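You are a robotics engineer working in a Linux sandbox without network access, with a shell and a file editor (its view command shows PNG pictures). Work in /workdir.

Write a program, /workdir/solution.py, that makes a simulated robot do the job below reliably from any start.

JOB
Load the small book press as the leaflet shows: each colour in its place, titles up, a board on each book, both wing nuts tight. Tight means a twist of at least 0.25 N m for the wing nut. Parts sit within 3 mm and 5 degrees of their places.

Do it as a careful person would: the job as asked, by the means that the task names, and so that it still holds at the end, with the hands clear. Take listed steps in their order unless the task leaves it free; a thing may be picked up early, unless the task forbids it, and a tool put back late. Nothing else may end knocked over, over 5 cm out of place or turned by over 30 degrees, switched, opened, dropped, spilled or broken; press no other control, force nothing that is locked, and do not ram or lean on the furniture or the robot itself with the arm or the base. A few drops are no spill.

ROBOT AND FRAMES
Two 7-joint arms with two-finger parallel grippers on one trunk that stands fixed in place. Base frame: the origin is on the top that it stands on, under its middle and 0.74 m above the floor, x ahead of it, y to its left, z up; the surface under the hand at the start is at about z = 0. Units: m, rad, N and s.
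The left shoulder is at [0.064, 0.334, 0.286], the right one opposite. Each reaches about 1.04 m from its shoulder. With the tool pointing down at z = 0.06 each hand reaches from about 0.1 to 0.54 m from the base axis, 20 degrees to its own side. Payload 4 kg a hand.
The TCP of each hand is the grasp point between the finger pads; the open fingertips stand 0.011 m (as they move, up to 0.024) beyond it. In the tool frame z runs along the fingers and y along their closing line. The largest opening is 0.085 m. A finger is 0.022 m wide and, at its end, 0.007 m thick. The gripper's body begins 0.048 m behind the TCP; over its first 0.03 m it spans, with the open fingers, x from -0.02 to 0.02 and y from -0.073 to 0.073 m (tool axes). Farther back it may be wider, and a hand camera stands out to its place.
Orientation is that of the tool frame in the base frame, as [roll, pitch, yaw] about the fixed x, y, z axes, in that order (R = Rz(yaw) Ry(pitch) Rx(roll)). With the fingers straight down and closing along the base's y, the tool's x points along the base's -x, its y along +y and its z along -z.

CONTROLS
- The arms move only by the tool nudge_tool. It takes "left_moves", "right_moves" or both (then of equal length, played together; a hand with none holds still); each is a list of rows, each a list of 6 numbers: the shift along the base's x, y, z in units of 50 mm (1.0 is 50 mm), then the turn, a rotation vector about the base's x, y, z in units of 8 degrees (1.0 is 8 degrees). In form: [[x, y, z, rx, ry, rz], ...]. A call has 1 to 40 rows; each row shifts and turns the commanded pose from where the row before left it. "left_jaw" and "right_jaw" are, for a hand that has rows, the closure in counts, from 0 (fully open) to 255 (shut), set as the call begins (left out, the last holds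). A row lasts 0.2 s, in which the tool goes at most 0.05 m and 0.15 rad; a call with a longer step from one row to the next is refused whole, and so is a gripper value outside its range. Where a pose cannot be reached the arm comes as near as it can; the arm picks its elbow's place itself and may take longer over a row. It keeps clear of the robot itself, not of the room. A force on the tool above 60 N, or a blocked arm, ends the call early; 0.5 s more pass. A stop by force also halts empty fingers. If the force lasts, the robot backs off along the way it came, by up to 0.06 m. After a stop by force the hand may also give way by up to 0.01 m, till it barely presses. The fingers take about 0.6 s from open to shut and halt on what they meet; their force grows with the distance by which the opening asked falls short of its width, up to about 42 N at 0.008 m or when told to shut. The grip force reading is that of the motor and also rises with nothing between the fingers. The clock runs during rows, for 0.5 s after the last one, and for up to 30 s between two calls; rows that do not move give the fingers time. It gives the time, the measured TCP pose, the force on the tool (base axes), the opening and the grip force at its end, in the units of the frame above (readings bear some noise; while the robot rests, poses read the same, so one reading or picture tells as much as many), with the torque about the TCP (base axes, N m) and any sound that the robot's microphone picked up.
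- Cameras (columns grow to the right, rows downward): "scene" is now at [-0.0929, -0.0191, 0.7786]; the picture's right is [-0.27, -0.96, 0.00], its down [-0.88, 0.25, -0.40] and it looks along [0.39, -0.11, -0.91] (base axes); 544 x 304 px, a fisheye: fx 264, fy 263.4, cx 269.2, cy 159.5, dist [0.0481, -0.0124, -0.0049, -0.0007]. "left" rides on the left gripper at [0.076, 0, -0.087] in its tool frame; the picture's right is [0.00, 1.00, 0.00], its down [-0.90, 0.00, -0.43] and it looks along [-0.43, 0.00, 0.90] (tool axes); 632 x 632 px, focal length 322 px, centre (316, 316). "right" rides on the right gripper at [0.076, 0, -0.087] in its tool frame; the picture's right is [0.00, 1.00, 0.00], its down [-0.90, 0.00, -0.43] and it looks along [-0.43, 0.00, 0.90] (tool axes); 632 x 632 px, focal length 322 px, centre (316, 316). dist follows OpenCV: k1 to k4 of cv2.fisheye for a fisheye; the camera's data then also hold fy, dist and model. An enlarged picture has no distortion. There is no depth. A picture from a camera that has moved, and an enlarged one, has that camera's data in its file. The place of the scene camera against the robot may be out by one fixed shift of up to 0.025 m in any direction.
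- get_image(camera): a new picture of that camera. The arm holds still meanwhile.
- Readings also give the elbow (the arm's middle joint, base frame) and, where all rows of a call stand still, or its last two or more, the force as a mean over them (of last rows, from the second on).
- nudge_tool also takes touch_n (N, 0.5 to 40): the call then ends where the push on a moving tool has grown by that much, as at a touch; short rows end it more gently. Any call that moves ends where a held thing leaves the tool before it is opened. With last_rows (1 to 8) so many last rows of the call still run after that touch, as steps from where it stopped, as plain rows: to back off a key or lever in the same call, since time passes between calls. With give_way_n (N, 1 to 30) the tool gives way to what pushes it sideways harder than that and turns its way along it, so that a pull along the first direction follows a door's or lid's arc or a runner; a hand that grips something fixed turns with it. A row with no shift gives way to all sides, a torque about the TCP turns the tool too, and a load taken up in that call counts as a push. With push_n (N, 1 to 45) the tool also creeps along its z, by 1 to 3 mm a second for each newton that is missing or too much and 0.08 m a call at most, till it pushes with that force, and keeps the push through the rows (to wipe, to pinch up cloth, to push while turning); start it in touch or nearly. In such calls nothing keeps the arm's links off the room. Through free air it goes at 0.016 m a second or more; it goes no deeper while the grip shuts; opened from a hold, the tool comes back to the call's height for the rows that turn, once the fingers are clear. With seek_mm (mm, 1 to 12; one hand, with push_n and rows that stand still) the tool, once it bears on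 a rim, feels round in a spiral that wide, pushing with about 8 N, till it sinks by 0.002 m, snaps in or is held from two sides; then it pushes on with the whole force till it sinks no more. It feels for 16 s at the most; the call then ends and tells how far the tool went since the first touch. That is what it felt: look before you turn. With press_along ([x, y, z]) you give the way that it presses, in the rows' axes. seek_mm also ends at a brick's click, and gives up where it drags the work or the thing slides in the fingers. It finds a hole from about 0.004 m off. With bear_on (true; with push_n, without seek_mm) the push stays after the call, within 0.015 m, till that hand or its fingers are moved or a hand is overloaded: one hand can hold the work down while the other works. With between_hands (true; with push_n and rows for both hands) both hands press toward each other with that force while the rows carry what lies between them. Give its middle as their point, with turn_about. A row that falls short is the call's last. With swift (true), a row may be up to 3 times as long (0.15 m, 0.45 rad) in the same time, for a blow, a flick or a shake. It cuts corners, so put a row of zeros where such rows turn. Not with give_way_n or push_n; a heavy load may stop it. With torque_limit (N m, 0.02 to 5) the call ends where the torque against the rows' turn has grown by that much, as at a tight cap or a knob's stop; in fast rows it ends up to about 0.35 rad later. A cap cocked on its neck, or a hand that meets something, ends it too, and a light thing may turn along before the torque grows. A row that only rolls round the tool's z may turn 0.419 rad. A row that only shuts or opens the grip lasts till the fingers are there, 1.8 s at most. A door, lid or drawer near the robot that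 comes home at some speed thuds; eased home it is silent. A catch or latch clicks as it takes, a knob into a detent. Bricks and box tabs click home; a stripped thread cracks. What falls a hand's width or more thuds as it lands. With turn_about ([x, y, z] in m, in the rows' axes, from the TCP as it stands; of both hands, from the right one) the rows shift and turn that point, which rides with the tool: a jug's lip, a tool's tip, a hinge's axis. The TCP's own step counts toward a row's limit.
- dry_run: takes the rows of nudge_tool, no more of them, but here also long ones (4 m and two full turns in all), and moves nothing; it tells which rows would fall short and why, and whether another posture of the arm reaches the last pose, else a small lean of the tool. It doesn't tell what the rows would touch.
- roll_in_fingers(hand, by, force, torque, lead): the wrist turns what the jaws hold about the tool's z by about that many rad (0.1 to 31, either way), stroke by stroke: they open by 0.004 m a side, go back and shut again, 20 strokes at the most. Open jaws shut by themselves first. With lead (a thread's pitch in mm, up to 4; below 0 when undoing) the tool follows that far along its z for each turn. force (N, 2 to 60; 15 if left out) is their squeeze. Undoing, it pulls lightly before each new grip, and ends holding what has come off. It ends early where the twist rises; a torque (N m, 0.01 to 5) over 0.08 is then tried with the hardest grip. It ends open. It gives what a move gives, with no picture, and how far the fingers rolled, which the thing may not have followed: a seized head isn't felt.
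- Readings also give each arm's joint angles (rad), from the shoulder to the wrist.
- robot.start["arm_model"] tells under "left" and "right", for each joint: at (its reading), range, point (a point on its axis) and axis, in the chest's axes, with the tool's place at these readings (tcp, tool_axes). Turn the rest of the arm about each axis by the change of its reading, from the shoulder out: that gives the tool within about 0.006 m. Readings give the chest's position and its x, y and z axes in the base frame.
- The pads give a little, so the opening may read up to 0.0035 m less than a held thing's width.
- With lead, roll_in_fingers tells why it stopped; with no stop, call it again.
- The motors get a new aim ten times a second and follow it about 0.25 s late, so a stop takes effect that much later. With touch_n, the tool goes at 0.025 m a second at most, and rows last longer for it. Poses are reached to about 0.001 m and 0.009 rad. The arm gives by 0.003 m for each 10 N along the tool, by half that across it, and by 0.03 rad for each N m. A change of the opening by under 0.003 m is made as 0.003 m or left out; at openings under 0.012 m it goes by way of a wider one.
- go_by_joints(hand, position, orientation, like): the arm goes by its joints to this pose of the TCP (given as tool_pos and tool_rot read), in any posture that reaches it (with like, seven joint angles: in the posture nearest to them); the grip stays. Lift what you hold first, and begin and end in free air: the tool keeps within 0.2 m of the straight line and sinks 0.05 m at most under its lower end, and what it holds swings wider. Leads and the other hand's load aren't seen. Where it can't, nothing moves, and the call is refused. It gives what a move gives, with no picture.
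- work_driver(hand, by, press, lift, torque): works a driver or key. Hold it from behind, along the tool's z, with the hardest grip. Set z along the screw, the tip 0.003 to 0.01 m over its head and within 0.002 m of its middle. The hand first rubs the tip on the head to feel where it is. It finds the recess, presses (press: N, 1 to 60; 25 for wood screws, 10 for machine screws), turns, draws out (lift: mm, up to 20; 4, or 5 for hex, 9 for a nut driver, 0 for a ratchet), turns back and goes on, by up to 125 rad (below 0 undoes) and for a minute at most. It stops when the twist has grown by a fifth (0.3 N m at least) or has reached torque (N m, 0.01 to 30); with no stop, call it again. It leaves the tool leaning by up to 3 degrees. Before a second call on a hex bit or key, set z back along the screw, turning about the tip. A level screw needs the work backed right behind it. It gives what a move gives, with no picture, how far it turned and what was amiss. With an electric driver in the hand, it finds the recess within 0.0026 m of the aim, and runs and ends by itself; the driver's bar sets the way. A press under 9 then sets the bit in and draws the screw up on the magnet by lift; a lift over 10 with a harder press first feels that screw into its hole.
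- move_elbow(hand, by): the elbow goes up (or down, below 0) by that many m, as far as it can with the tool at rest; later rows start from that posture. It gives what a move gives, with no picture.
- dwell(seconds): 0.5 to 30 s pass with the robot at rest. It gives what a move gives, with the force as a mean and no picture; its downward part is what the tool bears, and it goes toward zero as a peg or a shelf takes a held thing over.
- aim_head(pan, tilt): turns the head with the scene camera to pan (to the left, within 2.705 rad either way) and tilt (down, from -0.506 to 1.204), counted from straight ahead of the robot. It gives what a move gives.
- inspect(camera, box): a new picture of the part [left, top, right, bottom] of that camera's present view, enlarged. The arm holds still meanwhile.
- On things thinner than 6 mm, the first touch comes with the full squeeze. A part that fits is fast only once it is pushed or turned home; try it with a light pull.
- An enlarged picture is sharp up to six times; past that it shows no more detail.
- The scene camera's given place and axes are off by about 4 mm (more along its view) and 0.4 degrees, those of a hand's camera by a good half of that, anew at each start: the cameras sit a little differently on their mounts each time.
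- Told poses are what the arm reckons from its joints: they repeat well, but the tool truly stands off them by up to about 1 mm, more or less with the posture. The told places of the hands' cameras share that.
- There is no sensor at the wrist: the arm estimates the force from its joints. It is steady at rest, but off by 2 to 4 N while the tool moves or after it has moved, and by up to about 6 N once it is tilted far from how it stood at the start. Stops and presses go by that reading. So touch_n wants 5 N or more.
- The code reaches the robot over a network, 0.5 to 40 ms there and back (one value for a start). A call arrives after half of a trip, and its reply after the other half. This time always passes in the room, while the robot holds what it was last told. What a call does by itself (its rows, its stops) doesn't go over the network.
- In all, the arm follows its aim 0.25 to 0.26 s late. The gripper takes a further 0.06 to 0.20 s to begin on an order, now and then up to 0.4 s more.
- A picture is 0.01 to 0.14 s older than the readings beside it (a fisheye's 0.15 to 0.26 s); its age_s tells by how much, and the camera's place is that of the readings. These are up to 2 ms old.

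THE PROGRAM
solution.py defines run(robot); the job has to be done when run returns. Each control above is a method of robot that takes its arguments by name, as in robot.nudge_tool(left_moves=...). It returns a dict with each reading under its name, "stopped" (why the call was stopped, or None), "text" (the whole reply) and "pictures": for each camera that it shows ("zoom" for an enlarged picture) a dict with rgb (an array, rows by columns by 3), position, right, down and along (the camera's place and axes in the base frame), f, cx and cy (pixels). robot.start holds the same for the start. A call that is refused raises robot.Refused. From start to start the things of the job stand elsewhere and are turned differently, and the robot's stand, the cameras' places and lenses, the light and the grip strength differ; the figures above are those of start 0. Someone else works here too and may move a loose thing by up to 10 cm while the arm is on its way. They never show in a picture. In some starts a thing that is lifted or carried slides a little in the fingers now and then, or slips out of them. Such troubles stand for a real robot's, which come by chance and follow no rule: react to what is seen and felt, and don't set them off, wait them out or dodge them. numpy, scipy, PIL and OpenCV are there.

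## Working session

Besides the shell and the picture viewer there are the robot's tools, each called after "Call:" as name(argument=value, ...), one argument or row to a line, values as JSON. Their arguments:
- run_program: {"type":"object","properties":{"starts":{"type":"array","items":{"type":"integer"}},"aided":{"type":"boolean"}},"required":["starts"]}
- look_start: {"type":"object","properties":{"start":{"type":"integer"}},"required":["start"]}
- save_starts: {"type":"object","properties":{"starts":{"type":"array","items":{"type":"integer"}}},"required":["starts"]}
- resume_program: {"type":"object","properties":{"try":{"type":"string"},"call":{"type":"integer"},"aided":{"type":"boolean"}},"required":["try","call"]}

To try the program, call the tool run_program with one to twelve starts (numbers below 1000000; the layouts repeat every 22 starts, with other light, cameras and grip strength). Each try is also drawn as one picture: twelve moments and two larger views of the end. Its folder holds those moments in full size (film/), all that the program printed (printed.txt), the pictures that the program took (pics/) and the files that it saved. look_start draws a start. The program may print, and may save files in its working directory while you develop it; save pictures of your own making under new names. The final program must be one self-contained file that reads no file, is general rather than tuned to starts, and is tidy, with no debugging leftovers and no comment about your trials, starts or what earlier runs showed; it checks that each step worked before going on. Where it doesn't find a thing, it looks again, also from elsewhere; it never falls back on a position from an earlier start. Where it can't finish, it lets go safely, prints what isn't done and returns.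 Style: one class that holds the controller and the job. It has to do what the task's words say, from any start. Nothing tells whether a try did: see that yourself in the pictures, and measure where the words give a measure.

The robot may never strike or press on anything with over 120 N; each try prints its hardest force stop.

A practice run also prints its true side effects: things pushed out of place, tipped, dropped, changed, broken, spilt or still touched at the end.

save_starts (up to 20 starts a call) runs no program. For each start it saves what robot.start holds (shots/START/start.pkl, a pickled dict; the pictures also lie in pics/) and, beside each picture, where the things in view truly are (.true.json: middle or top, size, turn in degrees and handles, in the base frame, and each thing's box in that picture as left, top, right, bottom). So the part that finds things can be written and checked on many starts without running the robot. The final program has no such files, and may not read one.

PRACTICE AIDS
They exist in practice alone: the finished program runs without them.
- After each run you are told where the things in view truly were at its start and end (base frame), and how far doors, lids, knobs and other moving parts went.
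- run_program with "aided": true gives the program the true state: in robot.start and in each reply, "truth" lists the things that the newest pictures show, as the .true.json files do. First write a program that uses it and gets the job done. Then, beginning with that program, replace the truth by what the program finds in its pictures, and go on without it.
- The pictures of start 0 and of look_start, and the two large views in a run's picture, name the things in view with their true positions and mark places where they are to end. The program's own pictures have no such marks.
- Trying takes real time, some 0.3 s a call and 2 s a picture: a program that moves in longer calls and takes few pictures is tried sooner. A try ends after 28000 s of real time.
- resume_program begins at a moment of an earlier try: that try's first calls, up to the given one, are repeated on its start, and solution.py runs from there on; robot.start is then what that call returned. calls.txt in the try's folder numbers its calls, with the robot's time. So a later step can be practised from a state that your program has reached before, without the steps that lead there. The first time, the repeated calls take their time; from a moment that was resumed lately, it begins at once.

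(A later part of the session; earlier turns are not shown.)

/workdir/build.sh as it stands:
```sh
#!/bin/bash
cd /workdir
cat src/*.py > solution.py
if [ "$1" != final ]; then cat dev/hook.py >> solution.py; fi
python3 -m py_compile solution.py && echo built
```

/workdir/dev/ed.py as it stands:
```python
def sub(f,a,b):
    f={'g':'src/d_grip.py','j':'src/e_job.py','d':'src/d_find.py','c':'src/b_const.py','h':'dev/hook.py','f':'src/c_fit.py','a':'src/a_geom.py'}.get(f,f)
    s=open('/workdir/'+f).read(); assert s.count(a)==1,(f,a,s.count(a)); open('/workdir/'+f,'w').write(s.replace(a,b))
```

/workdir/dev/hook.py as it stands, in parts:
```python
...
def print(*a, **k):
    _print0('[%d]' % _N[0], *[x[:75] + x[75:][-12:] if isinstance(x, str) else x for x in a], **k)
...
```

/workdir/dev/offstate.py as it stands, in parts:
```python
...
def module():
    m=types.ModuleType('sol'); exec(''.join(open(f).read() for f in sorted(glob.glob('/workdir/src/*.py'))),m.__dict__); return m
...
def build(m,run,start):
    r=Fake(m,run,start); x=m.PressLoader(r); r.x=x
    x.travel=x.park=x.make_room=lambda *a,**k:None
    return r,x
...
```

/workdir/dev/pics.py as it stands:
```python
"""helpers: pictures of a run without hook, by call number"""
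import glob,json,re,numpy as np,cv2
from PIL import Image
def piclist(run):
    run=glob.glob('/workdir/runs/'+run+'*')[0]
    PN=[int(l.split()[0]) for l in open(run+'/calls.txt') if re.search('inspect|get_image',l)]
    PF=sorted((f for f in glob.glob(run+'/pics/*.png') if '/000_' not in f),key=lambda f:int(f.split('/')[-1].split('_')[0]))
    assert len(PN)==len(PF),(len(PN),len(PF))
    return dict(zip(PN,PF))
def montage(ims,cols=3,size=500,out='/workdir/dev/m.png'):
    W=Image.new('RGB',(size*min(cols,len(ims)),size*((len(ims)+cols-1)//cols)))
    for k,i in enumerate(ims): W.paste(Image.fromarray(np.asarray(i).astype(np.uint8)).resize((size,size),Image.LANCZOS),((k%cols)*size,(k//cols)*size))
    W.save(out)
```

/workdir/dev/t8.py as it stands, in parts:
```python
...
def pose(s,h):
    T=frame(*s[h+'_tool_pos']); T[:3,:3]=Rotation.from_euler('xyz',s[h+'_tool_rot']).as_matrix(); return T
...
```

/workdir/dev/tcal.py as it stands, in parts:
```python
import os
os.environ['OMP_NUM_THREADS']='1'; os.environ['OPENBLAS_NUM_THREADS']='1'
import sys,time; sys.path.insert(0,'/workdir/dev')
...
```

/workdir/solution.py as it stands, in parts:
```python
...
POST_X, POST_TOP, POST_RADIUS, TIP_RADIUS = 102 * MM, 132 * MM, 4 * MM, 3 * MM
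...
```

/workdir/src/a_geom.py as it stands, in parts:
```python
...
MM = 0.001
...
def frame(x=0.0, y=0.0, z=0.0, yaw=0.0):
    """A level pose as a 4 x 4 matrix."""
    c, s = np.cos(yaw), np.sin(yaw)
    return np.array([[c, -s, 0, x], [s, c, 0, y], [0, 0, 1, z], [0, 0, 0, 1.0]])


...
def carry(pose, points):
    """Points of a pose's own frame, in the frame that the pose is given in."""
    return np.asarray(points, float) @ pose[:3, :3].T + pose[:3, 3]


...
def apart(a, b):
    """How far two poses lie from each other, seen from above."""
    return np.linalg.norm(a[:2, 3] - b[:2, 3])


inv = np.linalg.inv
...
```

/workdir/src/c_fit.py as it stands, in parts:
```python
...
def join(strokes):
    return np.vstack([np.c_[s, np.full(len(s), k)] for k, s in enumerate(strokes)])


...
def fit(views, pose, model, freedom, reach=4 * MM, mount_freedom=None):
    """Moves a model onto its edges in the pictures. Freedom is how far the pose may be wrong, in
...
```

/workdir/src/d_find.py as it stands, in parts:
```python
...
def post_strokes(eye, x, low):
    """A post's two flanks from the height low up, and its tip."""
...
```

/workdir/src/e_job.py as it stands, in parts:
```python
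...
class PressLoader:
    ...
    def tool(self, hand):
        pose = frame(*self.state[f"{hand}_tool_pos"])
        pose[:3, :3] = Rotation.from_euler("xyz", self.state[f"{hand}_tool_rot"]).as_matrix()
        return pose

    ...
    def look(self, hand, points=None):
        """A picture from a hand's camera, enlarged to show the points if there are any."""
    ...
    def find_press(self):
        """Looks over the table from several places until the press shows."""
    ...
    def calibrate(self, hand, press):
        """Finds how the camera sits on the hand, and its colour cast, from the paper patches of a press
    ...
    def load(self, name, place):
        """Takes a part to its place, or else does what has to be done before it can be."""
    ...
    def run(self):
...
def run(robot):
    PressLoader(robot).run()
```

View /workdir/dev/m.png

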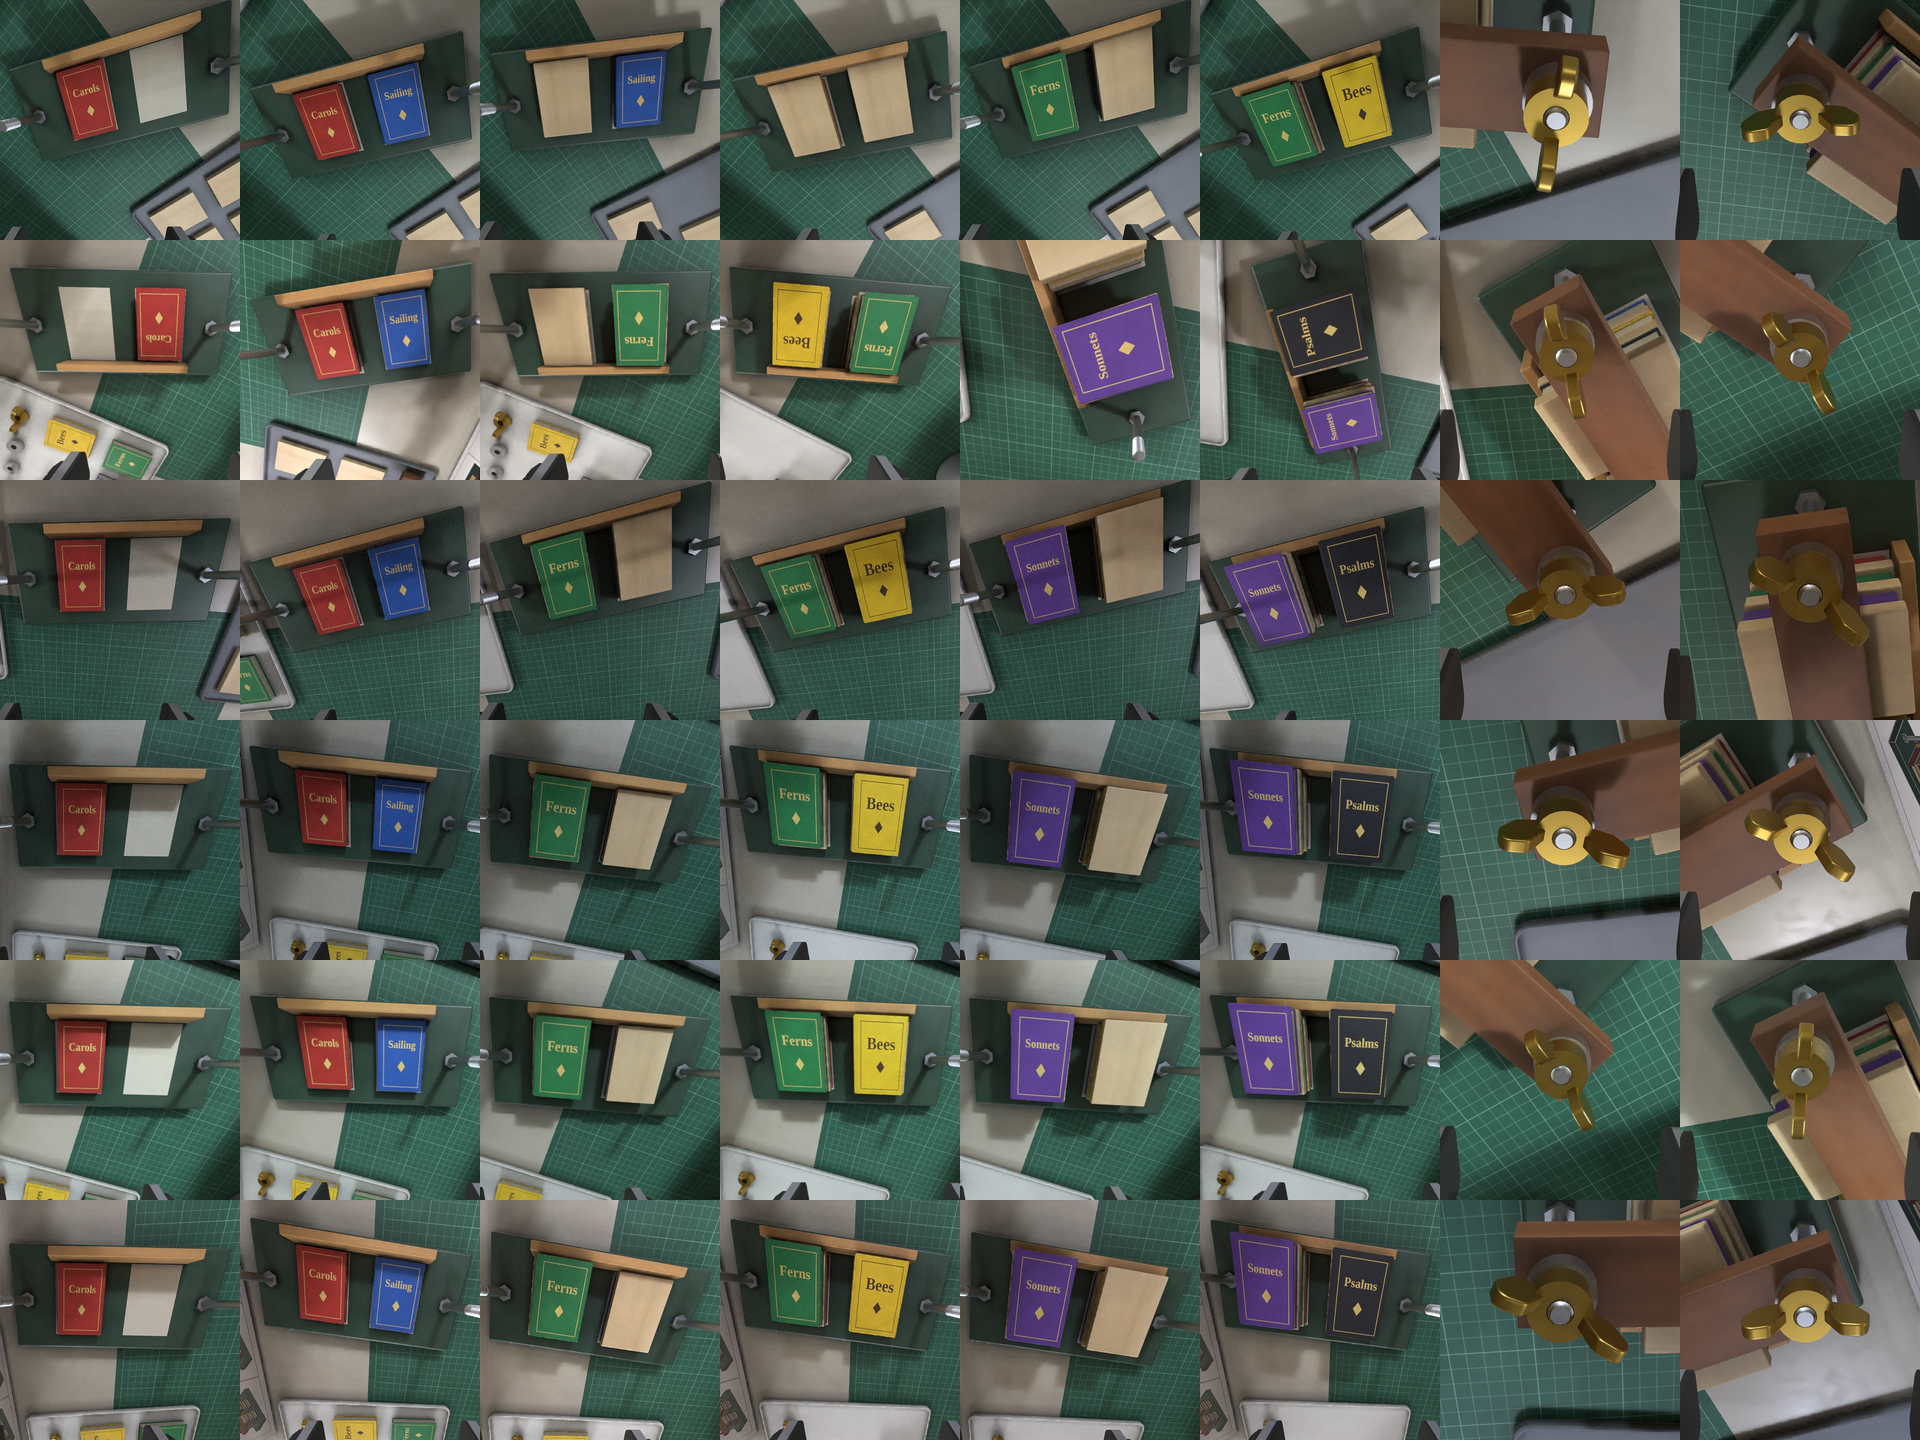

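View /workdir/dev/m2.png

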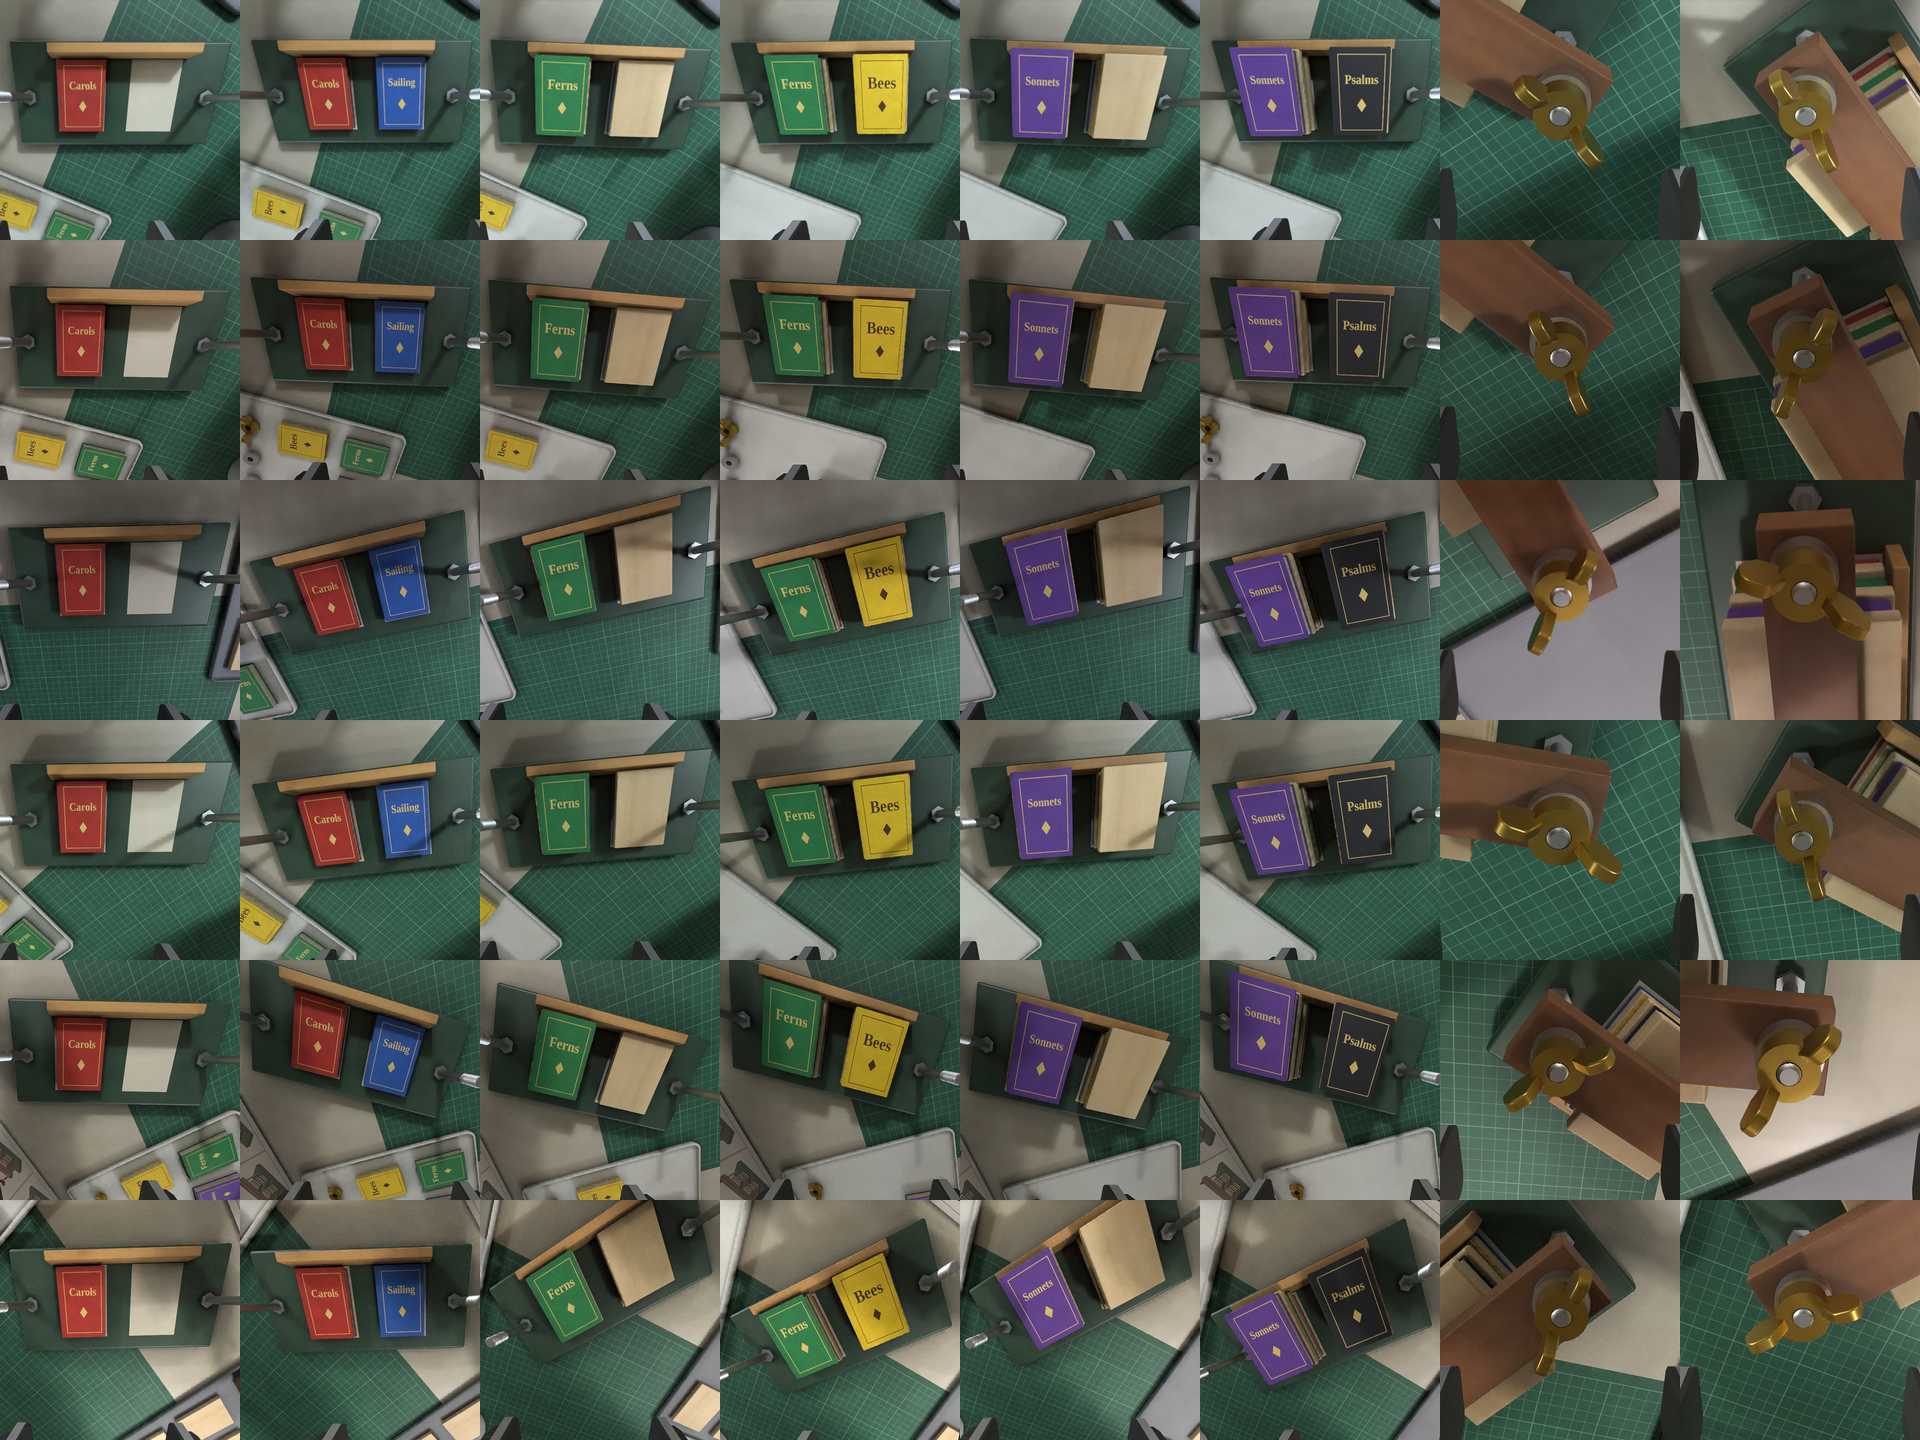

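```bash
cd /workdir && python3 - <<'E'
import sys; sys.path.insert(0,'dev')
from pics import *
def code(run): return ''.join({'nudge_tool':'.','inspect':'I','get_image':'G','dry_run':'d','go_by_joints':'J'}[l.split()[3]] for l in open('runs/%s/calls.txt'%run))
s=code('079_start168'); P=piclist('079_start168')
rev=[m.end() for m in re.finditer(r'I\.\.G\.\.I\.{5,12}I',s)]
ims=[np.array(Image.open(P[n]).convert('RGB')) for n in rev[6:]]
s=code('079_start174'); P=piclist('079_start174')
for m in re.finditer('d[^d]*',s):
    if m.start()>290: print(m.start()+1,m.group()[:70])
n=[m.end() for m in re.finditer(r'I\.\.\.\.G?I',s) if m.start()>300]
print(n)
montage(ims,7,200)
E
```

```text
304 d...I..I..G..I.....I
324 d...I..I....GI......................I.
362 d...I..I....I.......I
383 d...I..I....I.........I.I.I.I.I.I.I.I
420 d...I..I....I...........I
445 d...I..I....I.....................................................
511 d...I..I....I....................................................I....
[337, 374, 395, 432, 457, 523]
```

View /workdir/dev/m.png

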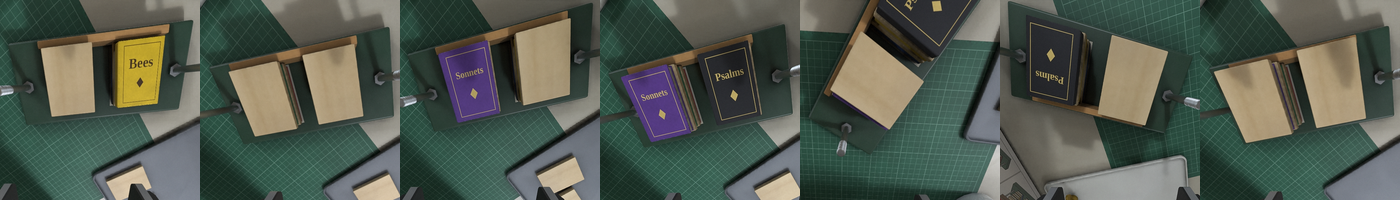

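Call:
save_starts(
  starts=[174],
)

```text
shots/174: start.pkl, pics/000_scene.true.json, pics/000_right.true.json, pics/000_left.true.json
```

```bash
cd /workdir && python3 - <<'E'
import sys; sys.path.insert(0,'dev')
from pics import *
P=piclist('079_start174')
montage([np.array(Image.open(P[n]).convert('RGB')) for n in (374,395,432)],3,500)
E
```

```text
(no output)
```

View /workdir/dev/m.png

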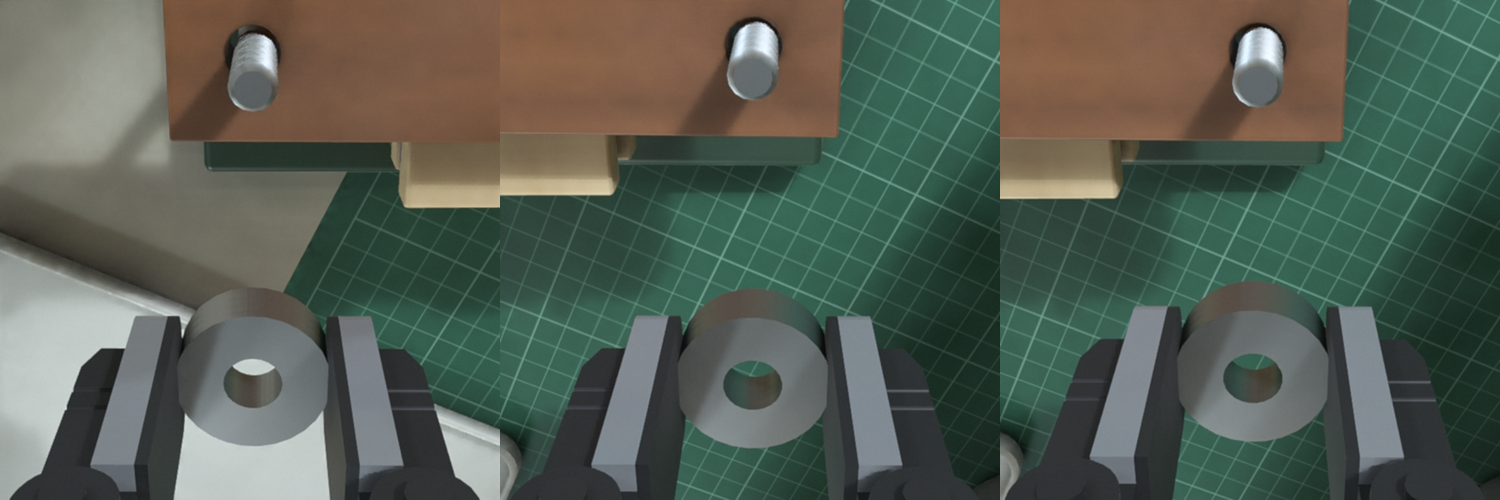

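```bash
cd /workdir && cat > dev/tpost.py <<'E'
import os
os.environ['OMP_NUM_THREADS']='1'; os.environ['OPENBLAS_NUM_THREADS']='1'
import sys,time; sys.path.insert(0,'/workdir/dev')
from offstate import *
from multiprocessing import Pool
from itertools import product
np.set_printoptions(precision=2,suppress=True,linewidth=200)
m=module(); m.cv2.setNumThreads(1); MM=1e-3
def code(run): return ''.join({'nudge_tool':'.','inspect':'I','get_image':'G','dry_run':'d','go_by_joints':'J'}[l.split()[3]] for l in open('/workdir/runs/%s/calls.txt'%run))
def one(run):
    r,x=build(m,run,174); x.find_press()
    x.press['left']=x.calibrate('left',x.press['left']); x.press['right']=x.calibrate('right',x.press['left'])
    s=code(run); out=[]; rng=np.random.default_rng(1)
    for n in [k.end() for k in re.finditer(r'dI{0}\.\.\.I\.\.I\.\.\.\.I',s) if k.start()>300]:
        j=json.load(open(r.P[n].replace('.png','.json')))
        best=None
        for hand in ('left','right'):
          for side in (-1,1):
            r.queue=[n]; v=x.look(hand,np.zeros((1,3))+x.press[hand][:3,3]); v.clear[:]=True
            if np.linalg.norm(m.carry(x.press[hand],[side*m.POST_X,0,0])[:2]-m.carry(x.tool(hand),[0.04,0,0])[:2])>0.02: continue
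            if hand!='left': continue
            model=lambda eye: m.join(m.post_strokes(eye, side*m.POST_X, m.POST_TOP-14*MM))
            F=lambda p,reach=2.5: m.fit([v],p,model,[0.003,0.003,0.0004,1e-6,1e-6,1e-6],reach*MM)
            p=x.press[hand]
            multi=lambda p,step,reach: max((F(p@m.frame(a*step*MM,b*step*MM),reach) for a,b in product((0,-1,1),repeat=2)),key=lambda f:f.strength)
            ref=max((F(p@m.frame(a*MM,b*MM),1.2) for a,b in product(range(-3,4),repeat=2)),key=lambda f:f.strength)
            off=(m.inv(p)@ref.pose)[:2,3]*1e3; f0=F(p)
            row=[run[-3:],n,off,ref.support,f0.support,m.apart(f0.pose,ref.pose)*1e3,[]]
            for a in np.arange(8)*np.pi/4:
                q=ref.pose@m.frame(2*MM*np.cos(a),2*MM*np.sin(a))
                row[-1].append([(f.support,m.apart(f.pose,ref.pose)*1e3) for f in (F(q),multi(q,1.5,2.5),multi(q,2,1.5))])
            out.append(row)
    return out
runs=[os.path.basename(p) for p in sorted(glob.glob('/workdir/runs/079*'))+sorted(glob.glob('/workdir/runs/078*'))]
with Pool(2) as p: R=sum(p.map(one,runs),[])
for r in R:
    if r[4]<0.7 or r[5]>0.25 or r[0]=='174': print(r[0],r[1],r[2],'ref %.2f now %.2f dev %.2f'%tuple(r[3:6]))
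A=np.array([r[-1] for r in R]).reshape(-1,3,2); print(len(R),'least ref',np.sort([r[3] for r in R])[:5],'largest offsets',np.sort([np.linalg.norm(r[2]) for r in R])[-6:])
for k,name in enumerate(('single','multi 1.5/2.5','multi 2/1.5')): print(name,'rejected',(A[:,k,0]<0.4).sum(),'wrong accepted',((A[:,k,0]>=0.4)&(A[:,k,1]>0.4)).sum(),'of',len(A))
E
time python3 dev/tpost.py
```

```text
169 423 [0.84 0.78] ref 0.89 now 0.83 dev 0.35
174 374 [-0.08  0.6 ] ref 1.00 now 1.00 dev 0.00
174 395 [-0.26  0.86] ref 0.87 now 0.87 dev 0.00
174 432 [-0.23  0.67] ref 0.87 now 0.89 dev 0.00
174 457 [-0.22  0.38] ref 1.00 now 1.00 dev 0.01
174 523 [-0.13  0.76] ref 0.96 now 0.96 dev 0.00
57 least ref [0.83 0.85 0.85 0.87 0.87] largest offsets [0.91 0.96 1.05 1.1  1.14 1.38]
single rejected 0 wrong accepted 296 of 456
multi 1.5/2.5 rejected 0 wrong accepted 0 of 456
multi 2/1.5 rejected 0 wrong accepted 8 of 456
real	0m56.625s
user	1m40.021s
sys	0m1.315s
```

```bash
cd /workdir && sed -e 's/for a in np.arange(8)\*np.pi\/4:/for a in np.arange(4)*np.pi\/2+rng.uniform(0,6):/' -e 's/q=ref.pose@m.frame(2\*MM\*np.cos(a),2\*MM\*np.sin(a))/q=ref.pose@m.frame(RR*MM*np.cos(a),RR*MM*np.sin(a))/' -e 's/multi(q,2,1.5))/max((F(q@m.frame(a*1.5*MM,b*1.5*MM)) for a,b in product(range(-2,3),repeat=2)),key=lambda f:f.strength))/' -e 's/^m=module();/RR=float(sys.argv[1]); m=module();/' -e "s/'multi 2\/1.5'/'5x5'/" -e '/if r\[4\]<0.7/c\    pass' dev/tpost.py > dev/tpost2.py && for r in 0.7 3.5; do echo "offset $r"; python3 dev/tpost2.py $r | tail -3; done
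```

```text
offset 0.7
single rejected 0 wrong accepted 1 of 228
multi 1.5/2.5 rejected 0 wrong accepted 0 of 228
5x5 rejected 0 wrong accepted 0 of 228
offset 3.5
single rejected 95 wrong accepted 133 of 228
multi 1.5/2.5 rejected 0 wrong accepted 60 of 228
5x5 rejected 0 wrong accepted 1 of 228
```

```bash
cd /workdir && python3 - <<'E'
import sys; sys.path.insert(0,'dev')
from ed import sub
sub('j','''        found = fit([view], press, lambda eye: join(post_strokes(eye, side * POST_X, POST_TOP - 14 * MM)),
                    [0.003, 0.003, 0.0004, 1e-6, 1e-6, 1e-6], 2.5 * MM)
        if found.support''','''        found = press_by_post(view, press, side)
        if found.support''')
sub('d','''def nut_on_post(view, seat):''','''def press_by_post(view, press, side):
    """Shifts the press onto the tip of one post. The tip's edges lie close together, so the fit has many starts."""
    def model(eye):
        return join(post_strokes(eye, side * POST_X, POST_TOP - 14 * MM))

    starts = [press @ frame(*shift) for shift in product(np.linspace(-3, 3, 5) * MM, repeat=2)]
    return max((fit([view], start, model, [0.003, 0.003, 0.0004, 1e-6, 1e-6, 1e-6], 2.5 * MM) for start in starts),
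               key=lambda each: each.strength)


def nut_on_post(view, seat):''')
E
./build.sh final && awk 'length>120' solution.py | wc -l && md5sum solution.py && cp solution.py old/final_d.py && python3 - <<'E'
import ast,re
src=open('/workdir/solution.py').read(); t=ast.parse(src)
names=[n.name for n in ast.walk(t) if isinstance(n,(ast.FunctionDef,ast.ClassDef))]+[x.id for n in t.body if isinstance(n,ast.Assign) for tg in n.targets for x in ast.walk(tg) if isinstance(x,ast.Name)]+[a.asname or a.name for n in t.body if isinstance(n,(ast.Import,ast.ImportFrom)) for a in n.names]
print('unused',[n for n in names if len(re.findall(r'\b%s\b'%re.escape(n),src))<2]); print(re.findall(r'open\(|pickle|truth|imwrite|\.save',src))
E
```

```text
built
0
4e5f0cac963f5549d31a5e241236803f  solution.py
unused ['__init__']
[]
```

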